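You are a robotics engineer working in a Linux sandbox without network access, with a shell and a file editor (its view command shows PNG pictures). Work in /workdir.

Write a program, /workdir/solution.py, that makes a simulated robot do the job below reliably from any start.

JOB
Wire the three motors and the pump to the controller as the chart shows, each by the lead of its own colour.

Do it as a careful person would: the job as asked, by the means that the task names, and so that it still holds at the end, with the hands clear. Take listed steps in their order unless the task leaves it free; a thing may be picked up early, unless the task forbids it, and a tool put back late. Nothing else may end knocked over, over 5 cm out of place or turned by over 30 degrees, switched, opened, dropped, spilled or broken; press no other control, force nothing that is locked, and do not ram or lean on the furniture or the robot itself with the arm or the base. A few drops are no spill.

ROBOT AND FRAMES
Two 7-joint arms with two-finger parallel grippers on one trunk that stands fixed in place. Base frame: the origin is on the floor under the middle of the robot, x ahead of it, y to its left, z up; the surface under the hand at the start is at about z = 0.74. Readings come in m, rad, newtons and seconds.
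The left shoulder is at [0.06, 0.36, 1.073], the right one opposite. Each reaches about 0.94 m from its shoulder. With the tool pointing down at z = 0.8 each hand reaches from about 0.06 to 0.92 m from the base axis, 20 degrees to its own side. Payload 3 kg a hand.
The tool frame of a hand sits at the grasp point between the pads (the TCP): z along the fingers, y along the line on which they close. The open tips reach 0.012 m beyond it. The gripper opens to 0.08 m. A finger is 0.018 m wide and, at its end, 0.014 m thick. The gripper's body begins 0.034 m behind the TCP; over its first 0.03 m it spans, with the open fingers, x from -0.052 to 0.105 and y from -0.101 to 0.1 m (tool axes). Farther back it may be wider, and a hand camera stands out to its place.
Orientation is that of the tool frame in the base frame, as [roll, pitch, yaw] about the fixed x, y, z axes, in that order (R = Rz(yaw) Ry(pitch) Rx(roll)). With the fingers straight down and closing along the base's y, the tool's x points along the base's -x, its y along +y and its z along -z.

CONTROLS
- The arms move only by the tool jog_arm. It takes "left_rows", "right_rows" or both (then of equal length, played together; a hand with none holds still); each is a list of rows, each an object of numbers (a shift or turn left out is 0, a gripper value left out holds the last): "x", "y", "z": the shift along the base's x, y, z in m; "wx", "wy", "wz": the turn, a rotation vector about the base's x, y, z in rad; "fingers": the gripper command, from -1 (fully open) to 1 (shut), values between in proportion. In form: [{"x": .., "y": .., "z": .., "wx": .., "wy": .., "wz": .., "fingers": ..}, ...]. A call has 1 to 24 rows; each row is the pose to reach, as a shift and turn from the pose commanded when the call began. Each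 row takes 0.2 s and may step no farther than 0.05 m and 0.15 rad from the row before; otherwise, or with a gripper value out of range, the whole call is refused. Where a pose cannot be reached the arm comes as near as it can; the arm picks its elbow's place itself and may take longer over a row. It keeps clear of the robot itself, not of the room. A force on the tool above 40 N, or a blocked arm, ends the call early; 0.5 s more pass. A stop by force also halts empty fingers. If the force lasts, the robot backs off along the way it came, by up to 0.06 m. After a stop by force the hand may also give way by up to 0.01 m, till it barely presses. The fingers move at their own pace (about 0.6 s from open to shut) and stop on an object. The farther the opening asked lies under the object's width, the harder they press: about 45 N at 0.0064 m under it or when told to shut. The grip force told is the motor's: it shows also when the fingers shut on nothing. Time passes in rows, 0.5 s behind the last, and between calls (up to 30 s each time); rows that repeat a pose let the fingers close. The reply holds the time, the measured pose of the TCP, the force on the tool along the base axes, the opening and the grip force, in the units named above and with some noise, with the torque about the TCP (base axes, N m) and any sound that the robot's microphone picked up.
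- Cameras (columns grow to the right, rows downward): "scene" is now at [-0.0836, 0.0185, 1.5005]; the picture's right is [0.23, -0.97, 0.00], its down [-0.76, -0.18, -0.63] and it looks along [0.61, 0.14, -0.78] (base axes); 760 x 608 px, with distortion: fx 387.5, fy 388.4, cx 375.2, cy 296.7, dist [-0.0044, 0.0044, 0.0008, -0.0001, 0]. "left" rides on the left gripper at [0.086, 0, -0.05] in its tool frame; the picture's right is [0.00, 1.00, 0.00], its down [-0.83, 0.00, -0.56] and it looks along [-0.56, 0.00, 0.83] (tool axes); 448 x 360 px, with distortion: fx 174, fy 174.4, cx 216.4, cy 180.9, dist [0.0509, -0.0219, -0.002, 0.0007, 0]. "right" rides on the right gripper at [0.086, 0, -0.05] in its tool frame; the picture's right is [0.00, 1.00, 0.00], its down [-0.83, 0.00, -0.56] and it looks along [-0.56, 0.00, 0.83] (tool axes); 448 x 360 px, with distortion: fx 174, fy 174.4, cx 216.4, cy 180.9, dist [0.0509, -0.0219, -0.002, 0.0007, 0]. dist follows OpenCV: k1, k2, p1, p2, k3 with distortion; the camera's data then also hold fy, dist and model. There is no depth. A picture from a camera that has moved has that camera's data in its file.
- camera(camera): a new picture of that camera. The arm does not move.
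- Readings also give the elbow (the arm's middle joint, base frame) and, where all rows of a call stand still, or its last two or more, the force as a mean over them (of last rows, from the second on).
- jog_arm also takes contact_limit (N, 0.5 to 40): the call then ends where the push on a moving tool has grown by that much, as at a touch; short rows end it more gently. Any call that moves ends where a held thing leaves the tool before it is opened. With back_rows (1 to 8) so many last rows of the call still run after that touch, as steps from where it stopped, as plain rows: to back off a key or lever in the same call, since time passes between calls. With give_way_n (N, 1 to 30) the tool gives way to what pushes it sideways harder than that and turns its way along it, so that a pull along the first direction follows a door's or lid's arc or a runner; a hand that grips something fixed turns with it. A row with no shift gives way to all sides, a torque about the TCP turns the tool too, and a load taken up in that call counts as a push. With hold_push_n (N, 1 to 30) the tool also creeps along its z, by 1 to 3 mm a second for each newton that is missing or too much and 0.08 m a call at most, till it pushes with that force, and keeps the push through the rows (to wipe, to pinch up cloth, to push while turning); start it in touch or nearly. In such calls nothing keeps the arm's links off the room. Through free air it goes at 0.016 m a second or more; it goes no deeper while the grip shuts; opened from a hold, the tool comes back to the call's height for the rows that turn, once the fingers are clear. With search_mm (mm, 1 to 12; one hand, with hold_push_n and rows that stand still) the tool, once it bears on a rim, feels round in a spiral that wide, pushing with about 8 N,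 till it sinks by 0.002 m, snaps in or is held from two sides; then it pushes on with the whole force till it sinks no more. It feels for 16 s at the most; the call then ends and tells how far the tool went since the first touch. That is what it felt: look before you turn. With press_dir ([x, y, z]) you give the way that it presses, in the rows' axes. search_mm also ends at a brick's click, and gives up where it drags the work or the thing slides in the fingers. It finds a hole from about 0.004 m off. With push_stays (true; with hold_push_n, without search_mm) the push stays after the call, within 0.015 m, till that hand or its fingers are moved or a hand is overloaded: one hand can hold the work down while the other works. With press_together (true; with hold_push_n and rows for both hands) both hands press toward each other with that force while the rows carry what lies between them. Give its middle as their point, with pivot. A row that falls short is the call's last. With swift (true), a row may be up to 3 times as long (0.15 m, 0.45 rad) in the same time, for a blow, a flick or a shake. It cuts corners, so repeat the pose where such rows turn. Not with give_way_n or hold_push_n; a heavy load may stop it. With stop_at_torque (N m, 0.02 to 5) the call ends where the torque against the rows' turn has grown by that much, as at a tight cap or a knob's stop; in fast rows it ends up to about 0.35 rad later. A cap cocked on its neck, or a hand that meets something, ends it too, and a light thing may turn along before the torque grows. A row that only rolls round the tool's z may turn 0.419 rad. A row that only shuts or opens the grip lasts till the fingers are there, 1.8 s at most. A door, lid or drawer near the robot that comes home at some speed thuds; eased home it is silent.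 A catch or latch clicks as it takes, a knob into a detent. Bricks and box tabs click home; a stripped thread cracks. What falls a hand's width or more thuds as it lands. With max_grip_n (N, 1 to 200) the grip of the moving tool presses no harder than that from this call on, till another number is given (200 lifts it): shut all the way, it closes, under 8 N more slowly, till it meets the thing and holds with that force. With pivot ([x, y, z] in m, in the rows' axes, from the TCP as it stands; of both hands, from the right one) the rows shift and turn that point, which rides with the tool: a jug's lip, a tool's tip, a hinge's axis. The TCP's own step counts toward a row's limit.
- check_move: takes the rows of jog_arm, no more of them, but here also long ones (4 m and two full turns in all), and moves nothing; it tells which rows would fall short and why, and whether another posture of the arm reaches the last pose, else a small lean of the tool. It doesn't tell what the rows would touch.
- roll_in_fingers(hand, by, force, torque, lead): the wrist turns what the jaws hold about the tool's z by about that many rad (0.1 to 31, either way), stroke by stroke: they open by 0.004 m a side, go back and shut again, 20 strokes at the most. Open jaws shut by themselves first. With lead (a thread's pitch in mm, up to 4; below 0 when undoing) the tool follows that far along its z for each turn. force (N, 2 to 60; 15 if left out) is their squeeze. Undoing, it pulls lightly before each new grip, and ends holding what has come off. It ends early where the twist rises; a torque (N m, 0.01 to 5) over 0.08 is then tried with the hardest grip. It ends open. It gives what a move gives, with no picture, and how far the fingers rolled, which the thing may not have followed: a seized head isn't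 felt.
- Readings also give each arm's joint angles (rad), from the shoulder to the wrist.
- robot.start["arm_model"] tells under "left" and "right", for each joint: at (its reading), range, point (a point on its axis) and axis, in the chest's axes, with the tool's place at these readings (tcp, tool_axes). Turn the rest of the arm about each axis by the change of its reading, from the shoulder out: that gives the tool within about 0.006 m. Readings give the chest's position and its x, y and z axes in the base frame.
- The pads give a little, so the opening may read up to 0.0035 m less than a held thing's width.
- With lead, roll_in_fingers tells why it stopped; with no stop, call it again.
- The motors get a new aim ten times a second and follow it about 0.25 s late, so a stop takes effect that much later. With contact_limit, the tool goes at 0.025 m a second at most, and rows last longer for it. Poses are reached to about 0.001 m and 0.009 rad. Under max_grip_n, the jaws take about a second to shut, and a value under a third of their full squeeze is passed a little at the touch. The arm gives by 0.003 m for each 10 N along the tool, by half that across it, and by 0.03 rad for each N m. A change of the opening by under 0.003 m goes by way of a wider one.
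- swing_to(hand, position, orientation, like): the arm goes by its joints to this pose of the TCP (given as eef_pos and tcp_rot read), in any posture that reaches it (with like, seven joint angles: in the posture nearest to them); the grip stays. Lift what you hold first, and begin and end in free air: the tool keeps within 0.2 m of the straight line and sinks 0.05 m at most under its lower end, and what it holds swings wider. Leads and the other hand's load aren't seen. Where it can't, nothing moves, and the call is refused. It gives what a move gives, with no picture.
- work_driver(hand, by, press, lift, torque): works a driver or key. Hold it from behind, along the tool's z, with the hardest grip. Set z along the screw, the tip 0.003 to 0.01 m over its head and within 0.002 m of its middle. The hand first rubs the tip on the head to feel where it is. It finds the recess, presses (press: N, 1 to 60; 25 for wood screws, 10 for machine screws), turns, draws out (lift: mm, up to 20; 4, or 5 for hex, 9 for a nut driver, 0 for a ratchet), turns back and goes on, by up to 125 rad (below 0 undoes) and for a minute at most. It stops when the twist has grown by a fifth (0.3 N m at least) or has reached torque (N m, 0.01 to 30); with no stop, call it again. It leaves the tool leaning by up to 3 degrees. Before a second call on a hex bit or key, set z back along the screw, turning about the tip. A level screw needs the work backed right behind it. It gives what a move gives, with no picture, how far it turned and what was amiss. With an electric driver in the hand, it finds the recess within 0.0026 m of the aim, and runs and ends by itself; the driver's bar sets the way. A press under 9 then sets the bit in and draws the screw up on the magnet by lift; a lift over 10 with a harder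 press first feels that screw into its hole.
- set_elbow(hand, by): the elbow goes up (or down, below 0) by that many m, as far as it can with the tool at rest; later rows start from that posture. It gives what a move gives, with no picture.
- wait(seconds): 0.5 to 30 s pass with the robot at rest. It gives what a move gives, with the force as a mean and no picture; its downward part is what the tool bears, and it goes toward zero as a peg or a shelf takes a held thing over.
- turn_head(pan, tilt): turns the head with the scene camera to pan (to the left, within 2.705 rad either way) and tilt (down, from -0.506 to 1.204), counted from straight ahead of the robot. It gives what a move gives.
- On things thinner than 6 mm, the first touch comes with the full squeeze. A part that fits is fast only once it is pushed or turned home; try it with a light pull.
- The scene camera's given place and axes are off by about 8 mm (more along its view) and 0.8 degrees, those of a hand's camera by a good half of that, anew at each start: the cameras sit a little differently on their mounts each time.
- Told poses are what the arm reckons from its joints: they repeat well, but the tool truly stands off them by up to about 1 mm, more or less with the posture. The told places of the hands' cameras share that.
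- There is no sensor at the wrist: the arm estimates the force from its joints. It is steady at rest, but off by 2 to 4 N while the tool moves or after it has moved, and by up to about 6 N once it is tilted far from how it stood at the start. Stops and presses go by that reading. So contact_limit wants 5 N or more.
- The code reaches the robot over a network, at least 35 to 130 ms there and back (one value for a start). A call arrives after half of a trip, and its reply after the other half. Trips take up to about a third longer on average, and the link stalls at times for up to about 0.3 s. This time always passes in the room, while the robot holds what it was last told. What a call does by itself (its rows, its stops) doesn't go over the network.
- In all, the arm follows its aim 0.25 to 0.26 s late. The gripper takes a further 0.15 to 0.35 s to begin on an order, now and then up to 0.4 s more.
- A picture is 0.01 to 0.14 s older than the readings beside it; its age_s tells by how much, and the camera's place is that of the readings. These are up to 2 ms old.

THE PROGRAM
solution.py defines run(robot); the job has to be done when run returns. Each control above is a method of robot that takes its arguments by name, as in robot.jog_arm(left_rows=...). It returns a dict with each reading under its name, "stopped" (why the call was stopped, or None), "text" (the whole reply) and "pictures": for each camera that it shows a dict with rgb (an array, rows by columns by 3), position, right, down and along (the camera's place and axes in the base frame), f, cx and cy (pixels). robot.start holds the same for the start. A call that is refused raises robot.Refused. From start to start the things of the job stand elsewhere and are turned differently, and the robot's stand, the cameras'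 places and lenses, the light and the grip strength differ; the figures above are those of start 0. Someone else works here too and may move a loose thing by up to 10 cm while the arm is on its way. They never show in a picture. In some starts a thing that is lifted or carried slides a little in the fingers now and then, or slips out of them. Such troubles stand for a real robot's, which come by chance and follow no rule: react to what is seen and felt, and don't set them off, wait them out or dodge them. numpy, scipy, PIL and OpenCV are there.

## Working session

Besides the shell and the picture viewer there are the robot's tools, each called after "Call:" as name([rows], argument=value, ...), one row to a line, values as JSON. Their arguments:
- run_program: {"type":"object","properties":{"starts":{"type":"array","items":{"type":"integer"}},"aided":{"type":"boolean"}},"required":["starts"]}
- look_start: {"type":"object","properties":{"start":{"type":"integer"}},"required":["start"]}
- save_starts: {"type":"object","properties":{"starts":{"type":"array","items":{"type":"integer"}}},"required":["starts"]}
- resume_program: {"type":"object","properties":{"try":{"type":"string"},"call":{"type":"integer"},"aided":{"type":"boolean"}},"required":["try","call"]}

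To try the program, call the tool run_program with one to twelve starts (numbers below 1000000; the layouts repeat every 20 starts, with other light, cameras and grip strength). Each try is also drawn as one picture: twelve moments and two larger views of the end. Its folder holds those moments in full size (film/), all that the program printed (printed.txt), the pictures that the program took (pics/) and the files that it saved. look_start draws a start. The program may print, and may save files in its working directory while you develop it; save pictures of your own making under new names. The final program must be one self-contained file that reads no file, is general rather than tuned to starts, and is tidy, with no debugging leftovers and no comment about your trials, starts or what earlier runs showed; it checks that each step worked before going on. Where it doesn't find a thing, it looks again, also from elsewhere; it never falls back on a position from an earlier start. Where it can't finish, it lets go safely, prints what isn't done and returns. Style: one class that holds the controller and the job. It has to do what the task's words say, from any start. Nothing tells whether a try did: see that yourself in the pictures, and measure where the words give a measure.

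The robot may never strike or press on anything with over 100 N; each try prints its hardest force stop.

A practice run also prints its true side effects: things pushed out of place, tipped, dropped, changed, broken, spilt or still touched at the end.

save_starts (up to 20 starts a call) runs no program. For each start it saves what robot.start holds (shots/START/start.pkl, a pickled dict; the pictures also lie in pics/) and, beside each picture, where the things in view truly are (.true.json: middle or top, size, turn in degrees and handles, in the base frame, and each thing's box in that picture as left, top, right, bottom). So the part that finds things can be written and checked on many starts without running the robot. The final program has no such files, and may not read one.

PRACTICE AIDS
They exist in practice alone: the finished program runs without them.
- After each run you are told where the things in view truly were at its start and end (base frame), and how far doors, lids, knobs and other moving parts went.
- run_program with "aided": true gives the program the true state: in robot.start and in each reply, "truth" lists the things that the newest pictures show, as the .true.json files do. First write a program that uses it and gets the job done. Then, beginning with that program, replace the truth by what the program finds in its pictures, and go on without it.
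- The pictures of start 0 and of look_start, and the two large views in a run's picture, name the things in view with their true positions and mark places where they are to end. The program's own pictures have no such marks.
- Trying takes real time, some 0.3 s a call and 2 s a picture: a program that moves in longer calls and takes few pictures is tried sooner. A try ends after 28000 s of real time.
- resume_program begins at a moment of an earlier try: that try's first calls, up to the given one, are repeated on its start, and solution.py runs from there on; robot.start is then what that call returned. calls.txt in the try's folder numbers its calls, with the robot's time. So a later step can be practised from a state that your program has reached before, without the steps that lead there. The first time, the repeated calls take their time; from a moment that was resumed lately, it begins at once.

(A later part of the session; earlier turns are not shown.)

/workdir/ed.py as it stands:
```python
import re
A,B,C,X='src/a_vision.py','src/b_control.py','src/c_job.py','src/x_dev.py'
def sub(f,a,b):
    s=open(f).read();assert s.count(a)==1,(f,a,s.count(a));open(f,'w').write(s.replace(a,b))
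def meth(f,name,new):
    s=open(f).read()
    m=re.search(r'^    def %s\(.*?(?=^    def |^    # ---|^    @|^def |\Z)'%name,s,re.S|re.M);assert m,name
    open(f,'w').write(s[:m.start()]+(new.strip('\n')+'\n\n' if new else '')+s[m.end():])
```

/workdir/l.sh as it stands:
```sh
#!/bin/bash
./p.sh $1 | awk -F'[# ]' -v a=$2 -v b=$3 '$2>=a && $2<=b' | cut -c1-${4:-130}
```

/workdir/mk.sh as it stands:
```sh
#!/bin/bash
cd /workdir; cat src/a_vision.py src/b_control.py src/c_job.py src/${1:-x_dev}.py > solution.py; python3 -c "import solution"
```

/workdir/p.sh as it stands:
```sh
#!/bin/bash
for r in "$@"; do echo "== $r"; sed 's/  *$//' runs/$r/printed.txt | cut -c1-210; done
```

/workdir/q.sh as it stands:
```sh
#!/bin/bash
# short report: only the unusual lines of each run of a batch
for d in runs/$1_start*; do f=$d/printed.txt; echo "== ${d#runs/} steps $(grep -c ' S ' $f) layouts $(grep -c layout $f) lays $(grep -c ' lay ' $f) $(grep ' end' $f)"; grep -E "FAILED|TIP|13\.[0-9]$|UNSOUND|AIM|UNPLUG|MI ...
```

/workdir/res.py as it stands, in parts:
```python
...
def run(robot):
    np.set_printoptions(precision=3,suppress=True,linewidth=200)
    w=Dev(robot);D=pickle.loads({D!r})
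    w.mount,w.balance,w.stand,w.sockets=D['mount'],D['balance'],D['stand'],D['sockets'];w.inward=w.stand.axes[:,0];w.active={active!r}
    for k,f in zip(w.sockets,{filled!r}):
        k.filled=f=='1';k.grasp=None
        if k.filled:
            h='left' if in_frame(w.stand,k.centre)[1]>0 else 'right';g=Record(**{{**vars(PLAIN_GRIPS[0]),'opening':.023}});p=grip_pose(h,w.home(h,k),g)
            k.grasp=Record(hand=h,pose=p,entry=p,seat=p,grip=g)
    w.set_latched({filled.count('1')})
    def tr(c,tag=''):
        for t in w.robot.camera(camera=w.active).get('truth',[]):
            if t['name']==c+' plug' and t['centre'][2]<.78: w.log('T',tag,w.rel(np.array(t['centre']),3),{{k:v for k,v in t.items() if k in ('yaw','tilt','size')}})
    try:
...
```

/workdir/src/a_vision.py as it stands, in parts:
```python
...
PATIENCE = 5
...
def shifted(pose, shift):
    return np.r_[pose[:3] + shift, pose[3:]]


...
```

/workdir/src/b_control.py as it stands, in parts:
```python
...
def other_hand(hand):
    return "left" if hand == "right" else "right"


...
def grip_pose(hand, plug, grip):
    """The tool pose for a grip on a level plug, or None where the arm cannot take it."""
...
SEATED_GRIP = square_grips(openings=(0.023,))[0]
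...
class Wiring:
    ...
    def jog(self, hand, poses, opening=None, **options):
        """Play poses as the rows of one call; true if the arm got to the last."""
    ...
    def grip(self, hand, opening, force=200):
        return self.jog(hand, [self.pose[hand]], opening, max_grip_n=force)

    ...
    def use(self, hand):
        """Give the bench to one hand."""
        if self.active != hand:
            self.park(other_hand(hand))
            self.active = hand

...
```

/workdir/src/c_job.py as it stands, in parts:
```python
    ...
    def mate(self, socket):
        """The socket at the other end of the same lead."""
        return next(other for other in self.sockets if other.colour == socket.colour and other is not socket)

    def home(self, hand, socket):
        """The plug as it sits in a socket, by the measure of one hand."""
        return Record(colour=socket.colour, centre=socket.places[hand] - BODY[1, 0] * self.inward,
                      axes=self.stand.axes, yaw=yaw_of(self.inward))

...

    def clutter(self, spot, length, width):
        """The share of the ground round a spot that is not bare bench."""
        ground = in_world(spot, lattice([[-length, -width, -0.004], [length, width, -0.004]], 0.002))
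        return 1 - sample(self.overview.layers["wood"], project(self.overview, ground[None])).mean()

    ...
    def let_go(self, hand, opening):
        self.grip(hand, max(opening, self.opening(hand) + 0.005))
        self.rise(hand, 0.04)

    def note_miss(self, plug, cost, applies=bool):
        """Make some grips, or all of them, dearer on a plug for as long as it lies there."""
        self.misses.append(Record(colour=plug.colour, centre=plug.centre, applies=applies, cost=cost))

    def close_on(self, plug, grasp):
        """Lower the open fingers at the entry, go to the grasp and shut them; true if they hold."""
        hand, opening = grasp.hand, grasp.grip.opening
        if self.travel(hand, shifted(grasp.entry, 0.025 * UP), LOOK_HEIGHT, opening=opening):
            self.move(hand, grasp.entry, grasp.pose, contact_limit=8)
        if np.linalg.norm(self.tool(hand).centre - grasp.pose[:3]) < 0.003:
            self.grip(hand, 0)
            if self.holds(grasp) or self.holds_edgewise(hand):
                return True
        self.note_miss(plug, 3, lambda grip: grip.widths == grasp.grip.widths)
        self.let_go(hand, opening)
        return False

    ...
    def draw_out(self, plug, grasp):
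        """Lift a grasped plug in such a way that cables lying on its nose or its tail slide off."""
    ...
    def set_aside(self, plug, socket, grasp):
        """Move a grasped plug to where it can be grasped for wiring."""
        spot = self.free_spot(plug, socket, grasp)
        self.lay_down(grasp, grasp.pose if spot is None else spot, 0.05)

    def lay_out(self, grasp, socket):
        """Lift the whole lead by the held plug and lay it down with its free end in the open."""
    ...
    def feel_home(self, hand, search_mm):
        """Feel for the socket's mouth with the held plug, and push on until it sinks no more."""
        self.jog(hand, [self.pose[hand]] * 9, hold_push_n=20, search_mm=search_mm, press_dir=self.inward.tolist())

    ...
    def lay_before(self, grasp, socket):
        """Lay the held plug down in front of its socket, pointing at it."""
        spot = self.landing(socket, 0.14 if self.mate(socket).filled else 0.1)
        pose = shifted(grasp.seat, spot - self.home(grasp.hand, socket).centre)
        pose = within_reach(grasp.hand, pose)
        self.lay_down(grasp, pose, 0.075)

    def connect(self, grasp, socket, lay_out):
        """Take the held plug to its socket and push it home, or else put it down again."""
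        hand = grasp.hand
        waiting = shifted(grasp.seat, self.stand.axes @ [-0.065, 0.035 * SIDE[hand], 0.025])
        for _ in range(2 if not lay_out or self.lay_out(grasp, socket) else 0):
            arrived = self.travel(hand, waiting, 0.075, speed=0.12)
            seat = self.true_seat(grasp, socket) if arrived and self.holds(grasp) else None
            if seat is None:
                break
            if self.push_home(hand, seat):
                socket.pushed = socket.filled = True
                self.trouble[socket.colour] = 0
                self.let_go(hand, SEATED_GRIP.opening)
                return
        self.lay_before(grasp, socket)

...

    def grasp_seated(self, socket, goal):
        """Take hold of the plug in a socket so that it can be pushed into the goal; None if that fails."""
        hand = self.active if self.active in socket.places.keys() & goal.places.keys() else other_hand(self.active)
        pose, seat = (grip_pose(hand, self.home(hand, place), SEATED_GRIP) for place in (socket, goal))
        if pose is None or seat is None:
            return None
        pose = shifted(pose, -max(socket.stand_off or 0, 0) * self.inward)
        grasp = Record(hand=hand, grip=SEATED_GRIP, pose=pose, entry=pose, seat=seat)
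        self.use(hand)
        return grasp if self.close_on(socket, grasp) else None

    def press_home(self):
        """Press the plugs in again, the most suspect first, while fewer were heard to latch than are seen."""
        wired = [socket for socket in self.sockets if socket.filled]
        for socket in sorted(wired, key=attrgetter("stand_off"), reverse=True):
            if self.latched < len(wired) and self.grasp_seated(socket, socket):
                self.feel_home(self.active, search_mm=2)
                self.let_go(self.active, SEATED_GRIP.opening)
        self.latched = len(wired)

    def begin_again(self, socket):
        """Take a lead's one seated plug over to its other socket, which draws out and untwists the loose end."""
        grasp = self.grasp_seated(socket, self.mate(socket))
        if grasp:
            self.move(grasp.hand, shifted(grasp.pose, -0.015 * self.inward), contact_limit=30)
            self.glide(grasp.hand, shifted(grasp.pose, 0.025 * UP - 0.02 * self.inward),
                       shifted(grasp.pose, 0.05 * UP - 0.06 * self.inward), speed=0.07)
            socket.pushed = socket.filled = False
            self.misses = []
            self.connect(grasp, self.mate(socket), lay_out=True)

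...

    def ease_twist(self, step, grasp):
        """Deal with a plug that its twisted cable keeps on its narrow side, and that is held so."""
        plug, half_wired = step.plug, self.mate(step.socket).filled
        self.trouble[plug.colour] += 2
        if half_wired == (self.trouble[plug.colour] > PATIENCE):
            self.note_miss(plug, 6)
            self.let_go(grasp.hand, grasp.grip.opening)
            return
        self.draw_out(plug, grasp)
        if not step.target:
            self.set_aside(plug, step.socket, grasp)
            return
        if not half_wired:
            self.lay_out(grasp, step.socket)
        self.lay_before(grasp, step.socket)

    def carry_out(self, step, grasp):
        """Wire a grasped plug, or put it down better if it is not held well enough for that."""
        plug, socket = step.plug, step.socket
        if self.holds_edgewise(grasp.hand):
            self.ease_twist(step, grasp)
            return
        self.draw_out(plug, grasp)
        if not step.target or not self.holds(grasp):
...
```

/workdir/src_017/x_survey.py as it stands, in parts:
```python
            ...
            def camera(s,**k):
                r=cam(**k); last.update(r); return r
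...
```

```bash
cd /workdir && python3 - <<'E'
from ed import *
meth(C,'grasp_seated','')
sub(C,"    def clutter(self",'''    def seated_grasp(self, socket, goal):
        """A grasp of the plug in a socket by a hand that can push it into the goal, or None."""
        for hand in (self.active, other_hand(self.active)):
            if hand in socket.places and hand in goal.places:
                pose, seat = (grip_pose(hand, self.home(hand, place), SEATED_GRIP) for place in (socket, goal))
                if pose is not None and seat is not None:
                    pose = shifted(pose, -max(socket.stand_off, 0) * self.inward)
                    return Record(hand=hand, grip=SEATED_GRIP, pose=pose, entry=pose, seat=seat)
        return None

    def clutter(self''')
sub(C,"""            if self.latched < len(wired) and self.grasp_seated(socket, socket):
                self.feel_home(self.active, search_mm=2)
                self.let_go(self.active, SEATED_GRIP.opening)
""","""            grasp = self.seated_grasp(socket, socket)
            if self.latched < len(wired) and grasp and self.close_on(socket, grasp):
                self.feel_home(grasp.hand, search_mm=2)
                self.let_go(grasp.hand, SEATED_GRIP.opening)
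""")
sub(C,"""        grasp = self.grasp_seated(socket, self.mate(socket))
        if grasp:
""","""        goal = self.mate(socket) if self.seated_grasp(socket, self.mate(socket)) else socket
        grasp = self.seated_grasp(socket, goal)
        if grasp and self.close_on(socket, grasp):
""")
sub(C,"self.connect(grasp, self.mate(socket), lay_out=True)","self.connect(grasp, goal, lay_out=True)")
sub(C,"""        hand, opening = grasp.hand, grasp.grip.opening
        if self.travel""","""        hand, opening = grasp.hand, grasp.grip.opening
        self.use(hand)
        if self.travel""")
sub(C,"""                socket.pushed = socket.filled = True
                self.trouble[socket.colour] = 0
""","""                socket.pushed = socket.filled = True
                socket.stand_off = self.trouble[socket.colour] = 0
""")
meth(C,'ease_twist','''
    def ease_twist(self, step, grasp):
        """Deal with a plug that its twisted cable keeps on its narrow side, and that is held so.

        At first a loose lead is left to be taken by its other end, and the end of a half-wired
        one is laid where its cable lies easy. If that has not helped, the loose lead is laid
        out afresh, and the half-wired one is left to be begun again.
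        """
        plug, half_wired = step.plug, self.mate(step.socket).filled
        self.trouble[plug.colour] += 2
        stubborn = self.trouble[plug.colour] > PATIENCE
        if stubborn if half_wired else not stubborn:
            self.note_miss(plug, 6)
            self.let_go(grasp.hand, grasp.grip.opening)
            return
        self.draw_out(plug, grasp)
        if not step.target:
            self.set_aside(plug, step.socket, grasp)
            return
        if not half_wired:
            self.lay_out(grasp, step.socket)
        self.lay_before(grasp, step.socket)
''')
s=open('res.py').read()
a=s.index("        k.filled=f=='1'");b=s.index("    w.set_latched")
s=s[:a]+"        k.filled=k.pushed=f=='1';k.stand_off=0\n"+s[b:];open('res.py','w').write(s)
E
./mk.sh
```

```text
(no output)
```

Call:
run_program(starts=[68,88,61,62,63,66,67,69,71,72,75,80])

```text
start 68: the program ran to its end; ended at 497 s after 284 calls; force stops 0; side effects: none; picture: runs/020_start68/film.png
truly, at the start (base frame, m): red lead middle [0.493, 0.288, 0.743]; red plug middle [0.406, 0.175, 0.747], turned 151.0 degrees; red plug middle [0.445, 0.153, 0.747], turned 151.0 degrees; blue lead middle [0.528, -0.069, 0.742]; blue plug middle [0.557, 0.071, 0.747], turned -20.0 degrees; blue plug middle [0.598, 0.055, 0.747], turned -21.0 degrees; yellow lead middle [0.562, 0.362, 0.743]; yellow plug middle [0.557, 0.22, 0.747], turned -177.0 degrees; yellow plug middle [0.6, 0.223, 0.747], turned -173.0 degrees; green lead middle [0.436, -0.159, 0.742]; green plug middle [0.432, -0.016, 0.747], turned -7.0 degrees; green plug middle [0.476, -0.021, 0.747], turned -7.0 degrees; wiring chart middle [0.938, 0.227, 0.873], turned -109.0 degrees
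truly, at the end (base frame, m): red lead middle [0.523, 0.27, 0.773]; red plug middle [0.617, 0.129, 0.785], turned -92.0 degrees; red plug middle [0.618, 0.4, 0.785], turned -89.0 degrees; blue lead middle [0.491, 0.165, 0.764]; blue plug middle [0.618, 0.29, 0.785], turned -90.0 degrees; blue plug middle [0.618, 0.056, 0.785], turned -90.0 degrees; yellow lead middle [0.489, 0.043, 0.759]; yellow plug middle [0.618, -0.07, 0.785], turned -90.0 degrees; yellow plug middle [0.618, 0.164, 0.785], turned -90.0 degrees; green lead middle [0.496, -0.042, 0.759]; green plug middle [0.618, 0.092, 0.785], turned -90.0 degrees; green plug middle [0.618, -0.18, 0.785], turned -90.0 degrees

start 88: the program ran to its end; ended at 563 s after 341 calls; force stops 0; side effects: none; picture: runs/020_start88/film.png
truly, at the start (base frame, m): red lead middle [0.493, 0.288, 0.743]; red plug middle [0.406, 0.175, 0.747], turned 151.0 degrees; red plug middle [0.445, 0.153, 0.747], turned 151.0 degrees; blue lead middle [0.528, -0.069, 0.742]; blue plug middle [0.557, 0.071, 0.747], turned -20.0 degrees; blue plug middle [0.598, 0.055, 0.747], turned -21.0 degrees; yellow lead middle [0.562, 0.362, 0.743]; yellow plug middle [0.557, 0.22, 0.747], turned -177.0 degrees; yellow plug middle [0.6, 0.223, 0.747], turned -173.0 degrees; green lead middle [0.436, -0.159, 0.742]; green plug middle [0.432, -0.016, 0.747], turned -7.0 degrees; green plug middle [0.476, -0.021, 0.747], turned -7.0 degrees
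truly, at the end (base frame, m): red lead middle [0.518, 0.262, 0.77]; red plug middle [0.618, 0.128, 0.785], turned -89.0 degrees; red plug middle [0.617, 0.399, 0.785], turned -86.0 degrees; blue lead middle [0.49, 0.171, 0.762]; blue plug middle [0.618, 0.29, 0.785], turned -90.0 degrees; blue plug middle [0.617, 0.056, 0.785], turned -91.0 degrees; yellow lead middle [0.491, 0.041, 0.757]; yellow plug middle [0.618, -0.07, 0.785], turned -90.0 degrees; yellow plug middle [0.618, 0.164, 0.785], turned -90.0 degrees; green lead middle [0.496, -0.043, 0.759]; green plug middle [0.618, 0.092, 0.785], turned -90.0 degrees; green plug middle [0.618, -0.18, 0.785], turned -91.0 degrees

start 61: the program ran to its end; ended at 552 s after 318 calls; force stops 0; side effects: none; picture: runs/020_start61/film.png
truly, at the start (base frame, m): red lead middle [0.529, 0.239, 0.743]; red plug middle [0.438, 0.119, 0.747], turned 144.0 degrees; red plug middle [0.48, 0.115, 0.747], turned 147.0 degrees; blue lead middle [0.59, -0.251, 0.742]; blue plug middle [0.54, -0.117, 0.747], turned 11.0 degrees; blue plug middle [0.583, -0.108, 0.747], turned 11.0 degrees; yellow lead middle [0.613, 0.182, 0.742]; yellow plug middle [0.607, 0.039, 0.747], turned -176.0 degrees; yellow plug middle [0.65, 0.045, 0.747], turned -171.0 degrees; green lead middle [0.496, -0.109, 0.742]; green plug middle [0.441, 0.023, 0.747], turned 14.0 degrees; green plug middle [0.483, 0.034, 0.747], turned 14.0 degrees
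truly, at the end (base frame, m): red lead middle [0.55, 0.168, 0.758]; red plug middle [0.668, 0.028, 0.785], turned -89.0 degrees; red plug middle [0.668, 0.3, 0.785], turned -89.0 degrees; blue lead middle [0.54, 0.071, 0.758]; blue plug middle [0.668, 0.19, 0.785], turned -90.0 degrees; blue plug middle [0.668, -0.044, 0.786], turned -91.0 degrees; yellow lead middle [0.54, -0.056, 0.759]; yellow plug middle [0.668, -0.17, 0.785], turned -90.0 degrees; yellow plug middle [0.668, 0.064, 0.785], turned -90.0 degrees; green lead middle [0.546, -0.143, 0.758]; green plug middle [0.668, -0.008, 0.785], turned -91.0 degrees; green plug middle [0.668, -0.28, 0.785], turned -91.0 degrees

start 62: the program ran to its end; ended at 500 s after 272 calls; force stops 1, the hardest at 40 N; side effects: none; picture: runs/020_start62/film.png
truly, at the start (base frame, m): red lead middle [0.432, 0.356, 0.742]; red plug middle [0.447, 0.214, 0.747], turned -165.0 degrees; red plug middle [0.49, 0.225, 0.747], turned -165.0 degrees; blue lead middle [0.515, -0.139, 0.742]; blue plug middle [0.568, -0.006, 0.747], turned -31.0 degrees; blue plug middle [0.606, -0.029, 0.747], turned -31.0 degrees; yellow lead middle [0.624, 0.32, 0.742]; yellow plug middle [0.561, 0.198, 0.747], turned 149.0 degrees; yellow plug middle [0.598, 0.176, 0.747], turned 149.0 degrees; green lead middle [0.492, -0.051, 0.742]; green plug middle [0.534, 0.086, 0.747], turned -26.0 degrees; green plug middle [0.574, 0.067, 0.747], turned -26.0 degrees
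truly, at the end (base frame, m): red lead middle [0.546, 0.214, 0.76]; red plug middle [0.668, 0.078, 0.785], turned -90.0 degrees; red plug middle [0.668, 0.35, 0.785], turned -90.0 degrees; blue lead middle [0.54, 0.126, 0.759]; blue plug middle [0.668, 0.24, 0.785], turned -90.0 degrees; blue plug middle [0.667, 0.006, 0.784], turned -90.0 degrees; yellow lead middle [0.541, -0.012, 0.757]; yellow plug middle [0.668, -0.12, 0.785], turned -90.0 degrees; yellow plug middle [0.668, 0.114, 0.785], turned -89.0 degrees; green lead middle [0.546, -0.093, 0.759]; green plug middle [0.668, 0.042, 0.785], turned -90.0 degrees; green plug middle [0.668, -0.23, 0.785], turned -91.0 degrees

start 63: the program ran to its end; ended at 548 s after 300 calls; force stops 0; side effects: none; picture: runs/020_start63/film.png
truly, at the start (base frame, m): red lead middle [0.547, 0.168, 0.742]; red plug middle [0.565, 0.026, 0.747], turned -164.0 degrees; red plug middle [0.607, 0.038, 0.747], turned -164.0 degrees; blue lead middle [0.692, -0.201, 0.742]; blue plug middle [0.654, -0.066, 0.747], turned 6.0 degrees; blue plug middle [0.697, -0.055, 0.747], turned 0.0 degrees; yellow lead middle [0.713, 0.227, 0.742]; yellow plug middle [0.684, 0.094, 0.747], turned 164.0 degrees; yellow plug middle [0.726, 0.082, 0.747], turned 164.0 degrees; green lead middle [0.614, -0.223, 0.742]; green plug middle [0.567, -0.084, 0.747], turned 12.0 degrees; green plug middle [0.611, -0.084, 0.747], turned 2.0 degrees
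truly, at the end (base frame, m): red lead middle [0.646, 0.115, 0.756]; red plug middle [0.768, -0.021, 0.785], turned -91.0 degrees; red plug middle [0.768, 0.25, 0.785], turned -89.0 degrees; blue lead middle [0.64, 0.022, 0.757]; blue plug middle [0.768, 0.14, 0.785], turned -89.0 degrees; blue plug middle [0.767, -0.094, 0.785], turned -90.0 degrees; yellow lead middle [0.641, -0.113, 0.759]; yellow plug middle [0.768, -0.22, 0.785], turned -90.0 degrees; yellow plug middle [0.768, 0.014, 0.785], turned -90.0 degrees; green lead middle [0.646, -0.195, 0.759]; green plug middle [0.768, -0.058, 0.786], turned -90.0 degrees; green plug middle [0.768, -0.33, 0.785], turned -90.0 degrees

start 66: the program ran to its end; ended at 523 s after 300 calls; force stops 0; side effects: none; picture: runs/020_start66/film.png
truly, at the start (base frame, m): red lead middle [0.547, 0.169, 0.742]; red plug middle [0.547, 0.026, 0.747], turned -171.0 degrees; red plug middle [0.591, 0.033, 0.747], turned -171.0 degrees; blue lead middle [0.733, -0.224, 0.742]; blue plug middle [0.679, -0.092, 0.747], turned 13.0 degrees; blue plug middle [0.722, -0.081, 0.747], turned 13.0 degrees; yellow lead middle [0.737, 0.311, 0.742]; yellow plug middle [0.69, 0.176, 0.747], turned 170.0 degrees; yellow plug middle [0.733, 0.168, 0.747], turned 170.0 degrees; green lead middle [0.579, -0.172, 0.742]; green plug middle [0.59, -0.029, 0.747], turned -13.0 degrees; green plug middle [0.633, -0.039, 0.747], turned -13.0 degrees
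truly, at the end (base frame, m): red lead middle [0.647, 0.163, 0.758]; red plug middle [0.768, 0.028, 0.785], turned -90.0 degrees; red plug middle [0.768, 0.3, 0.785], turned -90.0 degrees; blue lead middle [0.64, 0.076, 0.76]; blue plug middle [0.768, 0.19, 0.785], turned -90.0 degrees; blue plug middle [0.768, -0.044, 0.786], turned -90.0 degrees; yellow lead middle [0.64, -0.054, 0.758]; yellow plug middle [0.768, -0.17, 0.785], turned -90.0 degrees; yellow plug middle [0.768, 0.063, 0.785], turned -89.0 degrees; green lead middle [0.646, -0.142, 0.759]; green plug middle [0.768, -0.008, 0.785], turned -90.0 degrees; green plug middle [0.768, -0.28, 0.785], turned -91.0 degrees

start 67: the program ran to its end; ended at 498 s after 281 calls; force stops 1, the hardest at 40 N; side effects: none; picture: runs/020_start67/film.png
truly, at the start (base frame, m): red lead middle [0.563, 0.371, 0.744]; red plug middle [0.482, 0.251, 0.747], turned 155.0 degrees; red plug middle [0.522, 0.236, 0.748], turned 150.0 degrees; blue lead middle [0.533, -0.137, 0.742]; blue plug middle [0.564, 0.006, 0.747], turned -34.0 degrees; blue plug middle [0.601, -0.018, 0.747], turned -34.0 degrees; yellow lead middle [0.529, 0.237, 0.742]; yellow plug middle [0.547, 0.095, 0.747], turned -164.0 degrees; yellow plug middle [0.589, 0.107, 0.747], turned -164.0 degrees; green lead middle [0.443, -0.223, 0.742]; green plug middle [0.468, -0.082, 0.747], turned -19.0 degrees; green plug middle [0.509, -0.096, 0.747], turned -19.0 degrees
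truly, at the end (base frame, m): red lead middle [0.548, 0.212, 0.758]; red plug middle [0.668, 0.078, 0.785], turned -89.0 degrees; red plug middle [0.668, 0.35, 0.785], turned -90.0 degrees; blue lead middle [0.542, 0.112, 0.757]; blue plug middle [0.668, 0.24, 0.785], turned -90.0 degrees; blue plug middle [0.668, 0.006, 0.785], turned -90.0 degrees; yellow lead middle [0.54, -0.005, 0.759]; yellow plug middle [0.668, -0.12, 0.786], turned -90.0 degrees; yellow plug middle [0.668, 0.114, 0.785], turned -90.0 degrees; green lead middle [0.546, -0.095, 0.757]; green plug middle [0.668, 0.042, 0.785], turned -90.0 degrees; green plug middle [0.668, -0.23, 0.785], turned -90.0 degrees

start 69: the program ran to its end; ended at 494 s after 284 calls; force stops 0; side effects: none; picture: runs/020_start69/film.png
truly, at the start (base frame, m): red lead middle [0.464, 0.285, 0.742]; red plug middle [0.461, 0.142, 0.747], turned -173.0 degrees; red plug middle [0.505, 0.148, 0.747], turned -173.0 degrees; blue lead middle [0.647, -0.168, 0.742]; blue plug middle [0.598, -0.044, 0.747], turned 30.0 degrees; blue plug middle [0.636, -0.023, 0.747], turned 30.0 degrees; yellow lead middle [0.609, 0.305, 0.742]; yellow plug middle [0.576, 0.166, 0.747], turned 175.0 degrees; yellow plug middle [0.62, 0.162, 0.747], turned 175.0 degrees; green lead middle [0.564, -0.082, 0.742]; green plug middle [0.538, 0.04, 0.747], turned 32.0 degrees; green plug middle [0.575, 0.063, 0.747], turned 31.0 degrees
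truly, at the end (base frame, m): red lead middle [0.546, 0.214, 0.76]; red plug middle [0.668, 0.078, 0.785], turned -90.0 degrees; red plug middle [0.668, 0.35, 0.785], turned -89.0 degrees; blue lead middle [0.541, 0.133, 0.759]; blue plug middle [0.668, 0.24, 0.785], turned -90.0 degrees; blue plug middle [0.668, 0.006, 0.785], turned -90.0 degrees; yellow lead middle [0.54, -0.01, 0.757]; yellow plug middle [0.668, -0.12, 0.785], turned -90.0 degrees; yellow plug middle [0.668, 0.113, 0.785], turned -88.0 degrees; green lead middle [0.55, -0.079, 0.759]; green plug middle [0.668, 0.042, 0.785], turned -90.0 degrees; green plug middle [0.668, -0.23, 0.785], turned -90.0 degrees

start 71: the program ran to its end; ended at 648 s after 385 calls; force stops 0; side effects: none; picture: runs/020_start71/film.png
truly, at the start (base frame, m): red lead middle [0.368, 0.267, 0.742]; red plug middle [0.36, 0.124, 0.747], turned -174.0 degrees; red plug middle [0.404, 0.129, 0.747], turned -174.0 degrees; blue lead middle [0.419, -0.137, 0.742]; blue plug middle [0.457, 0.001, 0.747], turned -24.0 degrees; blue plug middle [0.497, -0.017, 0.747], turned -24.0 degrees; yellow lead middle [0.432, 0.352, 0.742]; yellow plug middle [0.474, 0.215, 0.747], turned -154.0 degrees; yellow plug middle [0.513, 0.234, 0.747], turned -154.0 degrees; green lead middle [0.471, -0.07, 0.747]; green plug middle [0.451, 0.069, 0.747], turned -4.0 degrees; green plug middle [0.495, 0.065, 0.747], turned -4.0 degrees
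truly, at the end (base frame, m): red lead middle [0.446, 0.263, 0.759]; red plug middle [0.568, 0.128, 0.785], turned -90.0 degrees; red plug middle [0.568, 0.4, 0.785], turned -90.0 degrees; blue lead middle [0.44, 0.172, 0.76]; blue plug middle [0.568, 0.29, 0.785], turned -90.0 degrees; blue plug middle [0.568, 0.056, 0.785], turned -90.0 degrees; yellow lead middle [0.439, 0.045, 0.761]; yellow plug middle [0.568, -0.07, 0.785], turned -90.0 degrees; yellow plug middle [0.568, 0.164, 0.786], turned -90.0 degrees; green lead middle [0.473, -0.04, 0.76]; green plug middle [0.568, -0.18, 0.785], turned -90.0 degrees; green plug middle [0.567, 0.092, 0.785], turned -89.0 degrees

start 72: the program ran to its end; ended at 502 s after 263 calls; force stops 1, the hardest at 40 N; side effects: none; picture: runs/020_start72/film.png
truly, at the start (base frame, m): red lead middle [0.317, 0.286, 0.742]; red plug middle [0.369, 0.153, 0.747], turned -150.0 degrees; red plug middle [0.407, 0.175, 0.747], turned -150.0 degrees; blue lead middle [0.412, -0.198, 0.742]; blue plug middle [0.459, -0.063, 0.747], turned -28.0 degrees; blue plug middle [0.498, -0.084, 0.747], turned -28.0 degrees; yellow lead middle [0.445, 0.206, 0.742]; yellow plug middle [0.438, 0.063, 0.747], turned -174.0 degrees; yellow plug middle [0.482, 0.068, 0.747], turned -174.0 degrees; green lead middle [0.384, -0.124, 0.743]; green plug middle [0.416, -0.002, 0.747], turned 3.0 degrees; green plug middle [0.46, 0.001, 0.747], turned 3.0 degrees
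truly, at the end (base frame, m): red lead middle [0.447, 0.166, 0.757]; red plug middle [0.568, 0.028, 0.785], turned -90.0 degrees; red plug middle [0.568, 0.3, 0.785], turned -90.0 degrees; blue lead middle [0.44, 0.076, 0.76]; blue plug middle [0.568, 0.19, 0.785], turned -90.0 degrees; blue plug middle [0.568, -0.044, 0.785], turned -90.0 degrees; yellow lead middle [0.441, -0.053, 0.757]; yellow plug middle [0.568, -0.17, 0.785], turned -90.0 degrees; yellow plug middle [0.568, 0.064, 0.785], turned -90.0 degrees; green lead middle [0.447, -0.125, 0.759]; green plug middle [0.568, -0.008, 0.785], turned -91.0 degrees; green plug middle [0.568, -0.28, 0.785], turned -90.0 degrees; nylon roller middle [0.665, 0.73, 0.756], turned -90.0 degrees; nylon roller middle [0.665, 0.77, 0.756], turned -90.0 degrees

start 75: the program ran to its end; ended at 679 s after 382 calls; force stops 0; side effects: none; picture: runs/020_start75/film.png
truly, at the start (base frame, m): red lead middle [0.5, 0.264, 0.743]; red plug middle [0.472, 0.129, 0.747], turned -173.0 degrees; red plug middle [0.519, 0.118, 0.747], turned 178.0 degrees; blue lead middle [0.566, -0.084, 0.742]; blue plug middle [0.596, 0.057, 0.747], turned -15.0 degrees; blue plug middle [0.635, 0.038, 0.747], turned -18.0 degrees; yellow lead middle [0.466, 0.324, 0.744]; yellow plug middle [0.537, 0.205, 0.749], turned -139.0 degrees; yellow plug middle [0.574, 0.223, 0.747], turned -144.0 degrees; green lead middle [0.501, -0.153, 0.743]; green plug middle [0.491, -0.01, 0.747], turned 1.0 degrees; green plug middle [0.513, -0.013, 0.747], turned 2.0 degrees
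truly, at the end (base frame, m): red lead middle [0.558, 0.261, 0.76]; red plug middle [0.668, 0.128, 0.785], turned -90.0 degrees; red plug middle [0.668, 0.4, 0.785], turned -90.0 degrees; blue lead middle [0.54, 0.176, 0.76]; blue plug middle [0.668, 0.29, 0.785], turned -90.0 degrees; blue plug middle [0.668, 0.056, 0.786], turned -90.0 degrees; yellow lead middle [0.529, 0.28, 0.746]; yellow plug middle [0.638, 0.236, 0.747], turned -149.0 degrees; yellow plug middle [0.649, 0.255, 0.747], turned -132.0 degrees; green lead middle [0.567, -0.042, 0.76]; green plug middle [0.668, -0.18, 0.785], turned -91.0 degrees; green plug middle [0.666, 0.093, 0.784], turned -94.0 degrees

start 80: the program ran to its end; ended at 572 s after 326 calls; force stops 0; side effects: none; picture: runs/020_start80/film.png
truly, at the start (base frame, m): red lead middle [0.493, 0.387, 0.743]; red plug middle [0.436, 0.263, 0.747], turned 170.0 degrees; red plug middle [0.464, 0.244, 0.748], turned 154.0 degrees; blue lead middle [0.591, -0.154, 0.742]; blue plug middle [0.543, -0.019, 0.747], turned 11.0 degrees; blue plug middle [0.587, -0.011, 0.747], turned 11.0 degrees; yellow lead middle [0.548, 0.271, 0.743]; yellow plug middle [0.61, 0.141, 0.747], turned -148.0 degrees; yellow plug middle [0.645, 0.168, 0.747], turned -145.0 degrees; green lead middle [0.41, 0.005, 0.741]; green plug middle [0.465, 0.137, 0.747], turned -32.0 degrees; green plug middle [0.503, 0.114, 0.747], turned -32.0 degrees
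truly, at the end (base frame, m): red lead middle [0.551, 0.26, 0.759]; red plug middle [0.668, 0.128, 0.785], turned -89.0 degrees; red plug middle [0.668, 0.4, 0.785], turned -89.0 degrees; blue lead middle [0.539, 0.17, 0.761]; blue plug middle [0.668, 0.29, 0.785], turned -90.0 degrees; blue plug middle [0.668, 0.056, 0.785], turned -91.0 degrees; yellow lead middle [0.539, 0.044, 0.76]; yellow plug middle [0.668, -0.07, 0.785], turned -90.0 degrees; yellow plug middle [0.668, 0.164, 0.785], turned -90.0 degrees; green lead middle [0.546, -0.043, 0.759]; green plug middle [0.668, 0.092, 0.785], turned -92.0 degrees; green plug middle [0.668, -0.18, 0.785], turned -90.0 degrees
```

```bash
cd /workdir; ./q.sh 020 30 | grep -v SWING
```

```text
== 020_start61 steps 10 layouts 2 lays 2 #318 end
#278   UNSOUND f0.63[-3.7 -1.1 5.3 -3] (79,20,81)
== 020_start62 steps 9 layouts 2 lays 1 #272 end
#258    ~ the force on the tool passed its limit at 40 N (the readings ['heard: snap'] (13,-54,51)
== 020_start63 steps 10 layouts 3 lays 1 #300 end
#115    ~ touch  (123,-31,25)
#119  grasp b L t0 s-0.30 ti0.12 op24 c2.3 (123,-32) FAILED -1.0
== 020_start66 steps 10 layouts 2 lays 2 #300 end
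== 020_start67 steps 10 layouts 3 lays 1 #281 end
#99    ~ the held thing left the tool; the commanded pose is now the   (118,-60,70)
#220    ~ touch  (133,40,26)
#223  grasp y R t0 ti0.00 fl5 c1.5 (134,39) FAILED -1.0
#269    ~ the force on the tool passed its limit at 40 N (the readings ['heard: snap'] (11,53,50)
== 020_start68 steps 10 layouts 2 lays 2 #284 end
== 020_start69 steps 10 layouts 2 lays 2 #284 end
== 020_start71 steps 12 layouts 2 lays 2 #385 end
#203    ~ None ['heard: pop'] (128,-113,16)
#206  grasp b L t0 ti0.12 op24 c5.0 e-50 (128,-113) FAILED 4.5
== 020_start72 steps 8 layouts 3 lays 0 #263 end
#238    ~ the force on the tool passed its limit at 40 N (the readings  (13,-53,52)
#239   push FAILED [-20.6 -0.1 0.8] f0.92[-5.1 -1.5 2.4 -4] q 0.1 -0.1
== 020_start75 steps 32 layouts 1 lays 3 #382 end
#205    ~ touch  (73,-56,28)
#207  grasp b L t90 ti-0.55 fl10 op38 c4.2 e-10 (83,-55) FAILED -1.0
#219    ~ touch  (125,-64,17)
#223  grasp b L t-90 s0.50 ti0.30 op52 c8.5 e-50 (83,-53) FAILED -1.0
Not done: a yellow socket has no plug in it.
Not done: a yellow socket has no plug in it.
== 020_start80 steps 11 layouts 2 lays 2 #289    ~ None ['SHORT row 4 (row 4: joint 1, 7 at its end (1 is at the shoulder); short by 0.019 m and 0.0 rad)'] (173,12,87)
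#326 end
#289    ~ None ['SHORT row 4 (row 4: joint 1, 7 at its end (1 is at the shoulder); short by 0.019 m and 0.0 rad)'] (173,12,87)
#292  grasp y L t0 ti0.12 c0.0 (174,11) FAILED -1.0
== 020_start88 steps 11 layouts 2 lays 3 #341 end
#218   UNSOUND f0.77[-1.6 0.4 -11.5 -12] (206,-146,70)
```

```bash
cd /workdir && ./l.sh 020_start62 240 262; ./l.sh 020_start67 250 272; ./l.sh 020_start72 222 250; sed -n 254,260p runs/020_start62/calls.txt; sed -n 265,271p runs/020_start67/calls.txt;  sed -n 234,240p runs/020_start72/calls.txt; ./l.sh 020_start75 0 330 150; python3 ov.py 020_start75:0:320
```

```text
#240 S b(162,-12)-64
#247  grasp b L t0 ti0.00 fl5 c3.0 (162,-12) 17.5
#258    ~ the force on the tool passed its limit at 40 N (the readings ['heard: snap'] (13,-54,51)
#258   push [-0.2 0.1 0.8] f0.84[-3.5 1.0 3.5 -3] q -0.0 0.0
#255 S y(206,12)86
#260  grasp y R t0 ti0.12 c1.2 (208,11) 17.6
#269    ~ the force on the tool passed its limit at 40 N (the readings ['heard: snap'] (11,53,50)
#269   push [-0.9 -0.3 0.5] f0.51[-7.0 1.7 4.0 -2] q 0.4 -0.5
#224 S b(173,-2)-58
#231  grasp b L t0 ti0.00 fl5 c3.0 (174,0) 17.3
#238    ~ the force on the tool passed its limit at 40 N (the readings  (13,-53,52)
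#239   push FAILED [-20.6 -0.1 0.8] f0.92[-5.1 -1.5 2.4 -4] q 0.1 -0.1
#246   push [1.0 0.1 -0.1] f0.88[-4.4 -1.7 2.6 -2] q 0.1 -0.1
254 459.4 s jog_arm
255 460.6 s wait
256 461.5 s jog_arm
257 464.1 s jog_arm
258 470.9 s jog_arm
259 472.2 s jog_arm
260 473.6 s jog_arm
265 467.9 s jog_arm
266 468.2 s camera
267 471.1 s jog_arm
268 473.4 s jog_arm
269 476.3 s jog_arm
270 477.6 s jog_arm
271 479.0 s jog_arm
234 445.3 s jog_arm
235 445.4 s camera
236 447.5 s jog_arm
237 449.9 s jog_arm
238 455.4 s jog_arm
239 456.6 s jog_arm
240 458.2 s jog_arm
== 020_start75
#46 stand [0.681 0.112 0.74 ] -0.12 L-R [1.8 0.5 0.1]
#48 S b(82,-54)74 b(44,-73)68 g(165,-126)90 g(186,-122)94 r(206,17)-82 r(160,6)-90 y(143,94)-50 y(106,111)-52
#55  grasp r L t0 ti0.12 c0.0 (159,10) 17.3
#66   push [-0.4 -0.3 1.2] f0.78[1.5 1.0 -0.3 -0] q -0.5 0.6
#70 S b(82,-54)72 b(43,-73)70 g(164,-126)90 g(186,-122)94 r(204,39)-98 y(123,120)-88 y(105,130)-70
#77  grasp r L t0 ti0.12 c0.0 (203,44) 17.5
#89   push [-0.7 -0.6 1.4] f0.86[-1.8 0.6 0.9 1] q -0.6 0.6
#95 S b(82,-54)74 b(43,-73)70 g(186,-122)94 g(164,-126)90 y(43,125)-58 y(33,143)-32
#102  grasp g L t90 ti0.00 fl11 op38 c2.0 (167,-126) 23.1
#104  lay (230,-168)
#113 S b(43,-73)68 b(82,-54)74 g(229,-163)124 g(186,-122)94 y(33,143)-32 y(43,125)-56
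#119  grasp g R t0 ti0.12 c0.0 (189,-126) 17.5
#128   push [1.9 -1.1 -1.2] f0.81[-0.5 1.8 -0.2 -0] q -0.5 0.6
#134 S b(83,-53)70 b(44,-71)74 g(222,-198)120 y(43,127)-58 y(34,144)-32
#141  grasp g R t0 ti0.12 c0.1 (224,-204) 17.5
#150   push [0.5 -0.7 -0.2] f0.72[-1.9 0.9 -0.3 -0] q -0.5 0.5
#156 S b(44,-71)68 b(82,-53)74 y(43,126)-56 y(34,144)-32
#158 S b(44,-71)74 b(82,-53)76 y(43,126)-56 y(33,144)-32
#160 S b(44,-71)74 b(83,-53)70 y(43,126)-56 y(34,144)-32
#162 S b(43,-71)74 b(82,-53)76 y(43,126)-56 y(33,144)-32
#164 S b(43,-71)74 b(82,-53)74 y(33,144)-32 y(43,126)-56
#166 S b(43,-71)74 b(82,-53)74 y(43,126)-56 y(33,144)-32
#183 I g-4.0 . . g-1.0 r-0.5 . . r-2.0 latched 4
#186 S b(43,-72)72 b(81,-54)74 y(43,125)-56 y(33,143)-32
#190 S b(43,-73)68 b(81,-54)74 y(33,143)-32 y(43,125)-56
#194 S b(43,-73)70 b(82,-54)74 y(33,143)-36 y(43,125)-58
#196 S b(43,-73)70 b(82,-54)74 y(43,125)-58 y(33,143)-36
#198 S b(43,-73)70 b(82,-54)74 y(43,125)-58 y(33,143)-36
#205    ~ touch  (73,-56,28)
#207  grasp b L t90 ti-0.55 fl10 op38 c4.2 e-10 (83,-55) FAILED -1.0
#212 S b(42,-73)68 b(83,-57)82 y(32,144)-32 y(42,125)-58
#219    ~ touch  (125,-64,17)
#223  grasp b L t-90 s0.50 ti0.30 op52 c8.5 e-50 (83,-53) FAILED -1.0
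#227 S b(42,-73)68 b(75,-57)68 y(32,144)-32 y(42,125)-58
#235  grasp b L t90 ti-0.55 fl10 op38 c6.8 e-10 (77,-57) 23.0
#236  lay (122,-50)
#241 S b(42,-73)66 b(61,-59)60 y(31,144)-36 y(41,125)-56
#243    ~ SWING [ 1.5  0.8 -2.1  2.7  0.7  1.1 -1.2] [-0.1 -0.5 -0.5  2.7 -0.3  0.9 -0.4]
#247 S b(45,-72)66 b(63,-59)60 y(34,143)-32 y(44,124)-58
#257  grasp b L t90 s0.18 ti-0.55 fl10 op38 c6.6 (65,-60) 23.0
#260  lay (122,-36)
#273 S b(118,-35)92 b(44,-72)72 y(34,143)-34 y(44,125)-58
#278  grasp b L t0 s-0.17 ti0.12 c1.2 (119,-41) 17.5
#281  layout (190,-54)
#292   push [2.1 -0.1 0.5] f0.80[2.5 0.4 -0.2 0] q -0.2 0.3
#306 I g-3.0 . . g1.5 r-1.5 . b-4.0 r1.5 latched 5
#308 S b(160,-44)-50 y(32,144)-36 y(42,125)-56
#315  grasp b L t0 ti0.12 c0.0 (163,-41) 17.5
#325   push [-0.1 -0.6 0.3] f0.82[-0.4 0.8 0.4 -1] q -0.2 0.2
#330 S y(32,144)-36 y(42,125)-56
22
```

View /workdir/v/z.png

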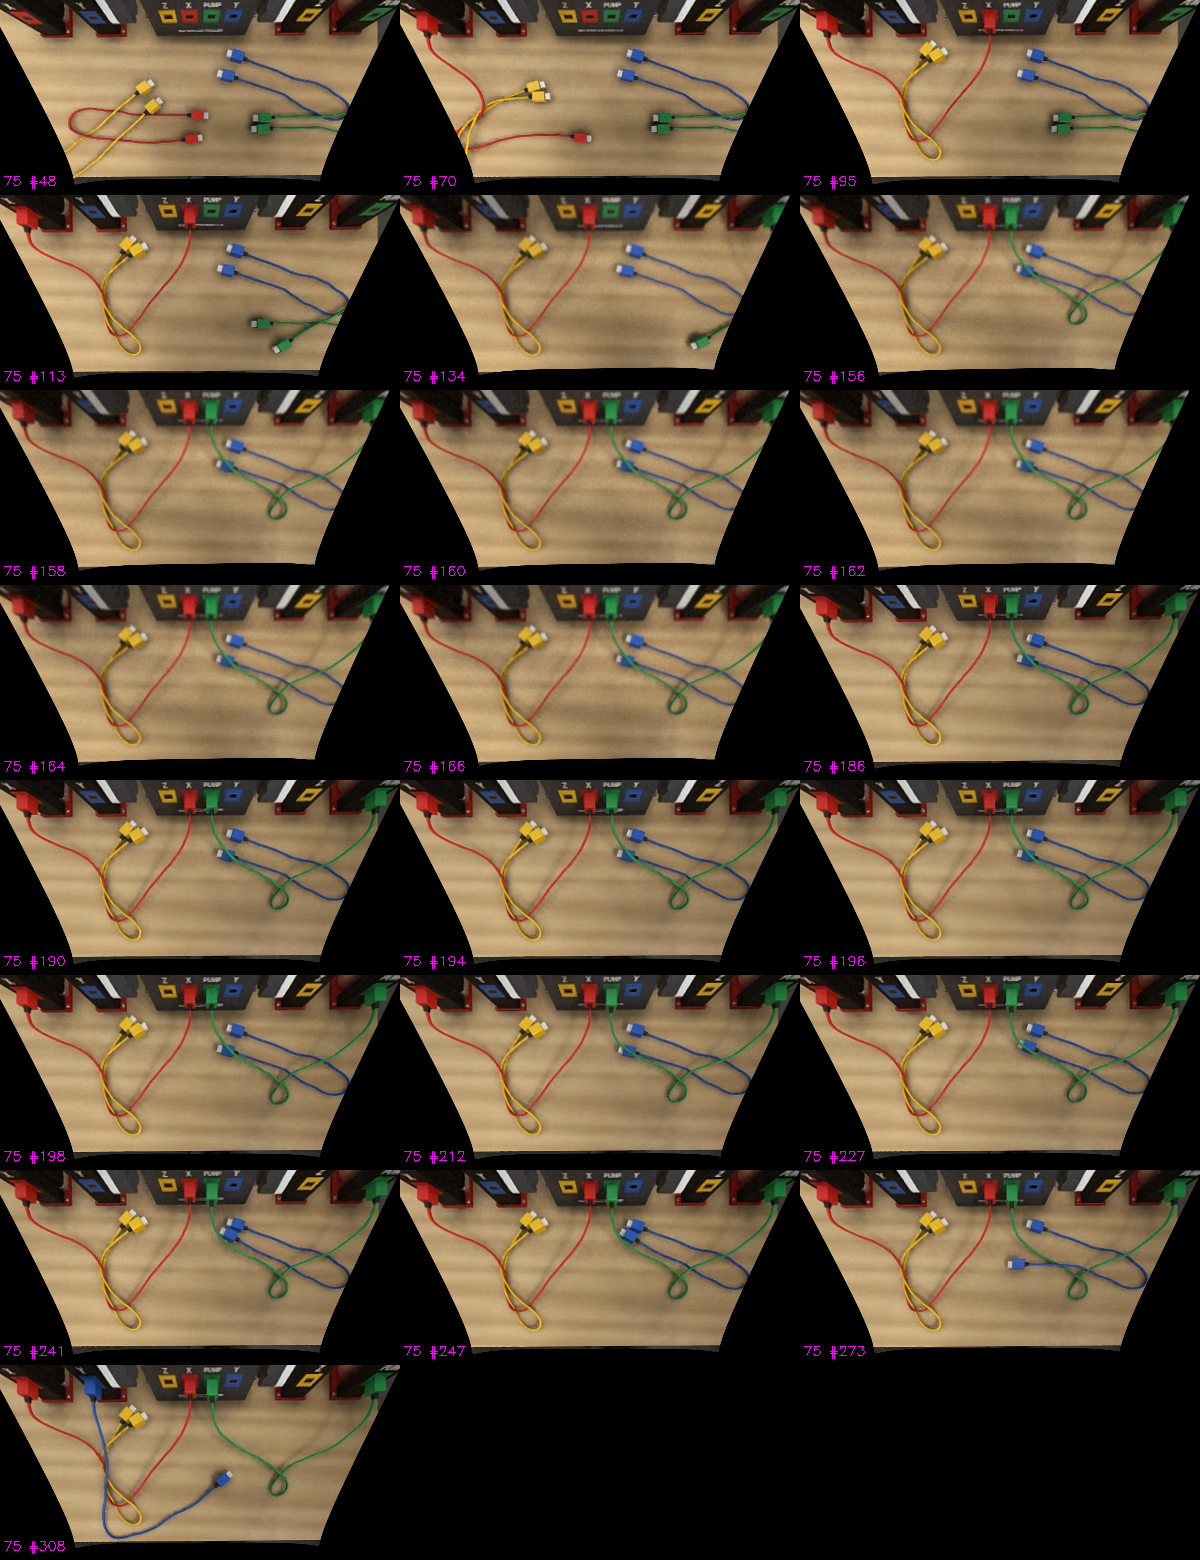

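```bash
cd /workdir && python3 res.py 020_start72 11011111 left <<'E'
def T():
    for t in w.robot.camera(camera='left').get('truth',[]):
        if t['name']=='blue plug' and t['centre'][1]<.05: print(t['centre'],t['yaw'],t.get('tilt'),'home',w.home('left',w.sockets[2]).centre.round(4))
print(robot.start['text'][:400]);T()
w.feel_home('left',5);print('\n'.join(l for l in w.reply['text'].splitlines() if not l.startswith(('right','chest','head')))[:1500]);T()
E
```

```text
(no output)
```

Call:
resume_program(try="020_start72", call=237, aided=true)

```text
start 72: the program ran to its end; ended at 455 s after 3 calls; force stops 1, the hardest at 40 N; side effects: ts blue lead b is still touched; picture: runs/021_start72/film.png
truly, at the start (base frame, m): red lead middle [0.317, 0.286, 0.742]; red plug middle [0.369, 0.153, 0.747], turned -150.0 degrees; red plug middle [0.407, 0.175, 0.747], turned -150.0 degrees; blue lead middle [0.412, -0.198, 0.742]; blue plug middle [0.459, -0.063, 0.747], turned -28.0 degrees; blue plug middle [0.498, -0.084, 0.747], turned -28.0 degrees; yellow lead middle [0.445, 0.206, 0.742]; yellow plug middle [0.438, 0.063, 0.747], turned -174.0 degrees; yellow plug middle [0.482, 0.068, 0.747], turned -174.0 degrees; green lead middle [0.384, -0.124, 0.743]; green plug middle [0.416, -0.002, 0.747], turned 3.0 degrees; green plug middle [0.46, 0.001, 0.747], turned 3.0 degrees
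truly, at the end (base frame, m): red lead middle [0.447, 0.166, 0.757]; red plug middle [0.568, 0.028, 0.785], turned -90.0 degrees; red plug middle [0.568, 0.3, 0.785], turned -90.0 degrees; blue lead middle [0.438, 0.077, 0.759]; blue plug middle [0.568, 0.19, 0.786], turned -90.0 degrees; blue plug middle [0.563, -0.044, 0.784], turned -90.0 degrees; yellow lead middle [0.44, -0.053, 0.757]; yellow plug middle [0.568, -0.17, 0.785], turned -90.0 degrees; yellow plug middle [0.568, 0.064, 0.785], turned -90.0 degrees; green lead middle [0.447, -0.125, 0.759]; green plug middle [0.568, -0.009, 0.785], turned -89.0 degrees; green plug middle [0.568, -0.28, 0.785], turned -90.0 degrees; wiring chart middle [0.9, -0.055, 0.873], turned -74.0 degrees
time: 449.9
left_eef_pos: [0.5637, -0.0443, 0.7904]
left_tcp_rot: [3.138, -0.019, 3.141]
left_contact_force: [-2.1, -0.4, -1.0]
left_moment: [-0.16, 0.03, 0.04]
left_opening: 0.0173
left_finger_force: 28.4
left_joint angles: [0.585, 0.71, 0.094, 1.801, -0.086, 0.653, 0.726]
left_elbow: [0.2791, 0.206, 1.2591]
right_eef_pos: [0.3602, -0.5801, 1.0102]
right_tcp_rot: [-3.138, -0.004, -3.142]
right_co
[0.563, -0.044, 0.784] -90.0 93 home [ 0.567 -0.046  0.784]
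#2    ~ the force on the tool passed its limit at 40 N (the readings  (16,-53,51)
time: 454.9
left_eef_pos: [0.5645, -0.0444, 0.7908]
left_tcp_rot: [-3.14, -0.023, -3.136]
left_contact_force: [-1.1, 0.4, -1.0]
left_mean force: [-9.69, 1.39, 1.3]
left_moment: [-0.03, -0.05, -0.05]
left_opening: 0.0173
left_finger_force: 27.7
left_joint angles: [0.579, 0.71, 0.098, 1.799, -0.079, 0.653, 0.724]
left_elbow: [0.28, 0.2061, 1.259]
left joints allow a turn about the tool's z of: [4.887, -1.92]
the left tool went since the first touch: [0.0008, -0.0002, 0.0005]
stops so far: 1, the hardest at 40 N
stopped in row 9 (left hand): the force on the tool passed its limit at 40 N (the readings are from after the stop); the commanded pose is now the measured one
[0.563, -0.044, 0.784] -90.0 92 home [ 0.567 -0.046  0.784]
#3 end
```

```bash
cd /workdir && python3 res.py 020_start72 11011111 left <<'E'
def T():
    for t in w.robot.camera(camera='left').get('truth',[]):
        if t['name']=='blue plug' and t['centre'][1]<.05: print(t['centre'],t['yaw'],t.get('tilt'))
for f in (10,14,20):
    w.jog('left', [w.pose['left']] * 9, hold_push_n=f, press_dir=w.inward.tolist());print(f,[l for l in w.reply['text'].splitlines() if l.startswith(('left_eef','left_mean','left_mom','left_cont','heard','stop'))]);T()
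E
```

```text
(no output)
```

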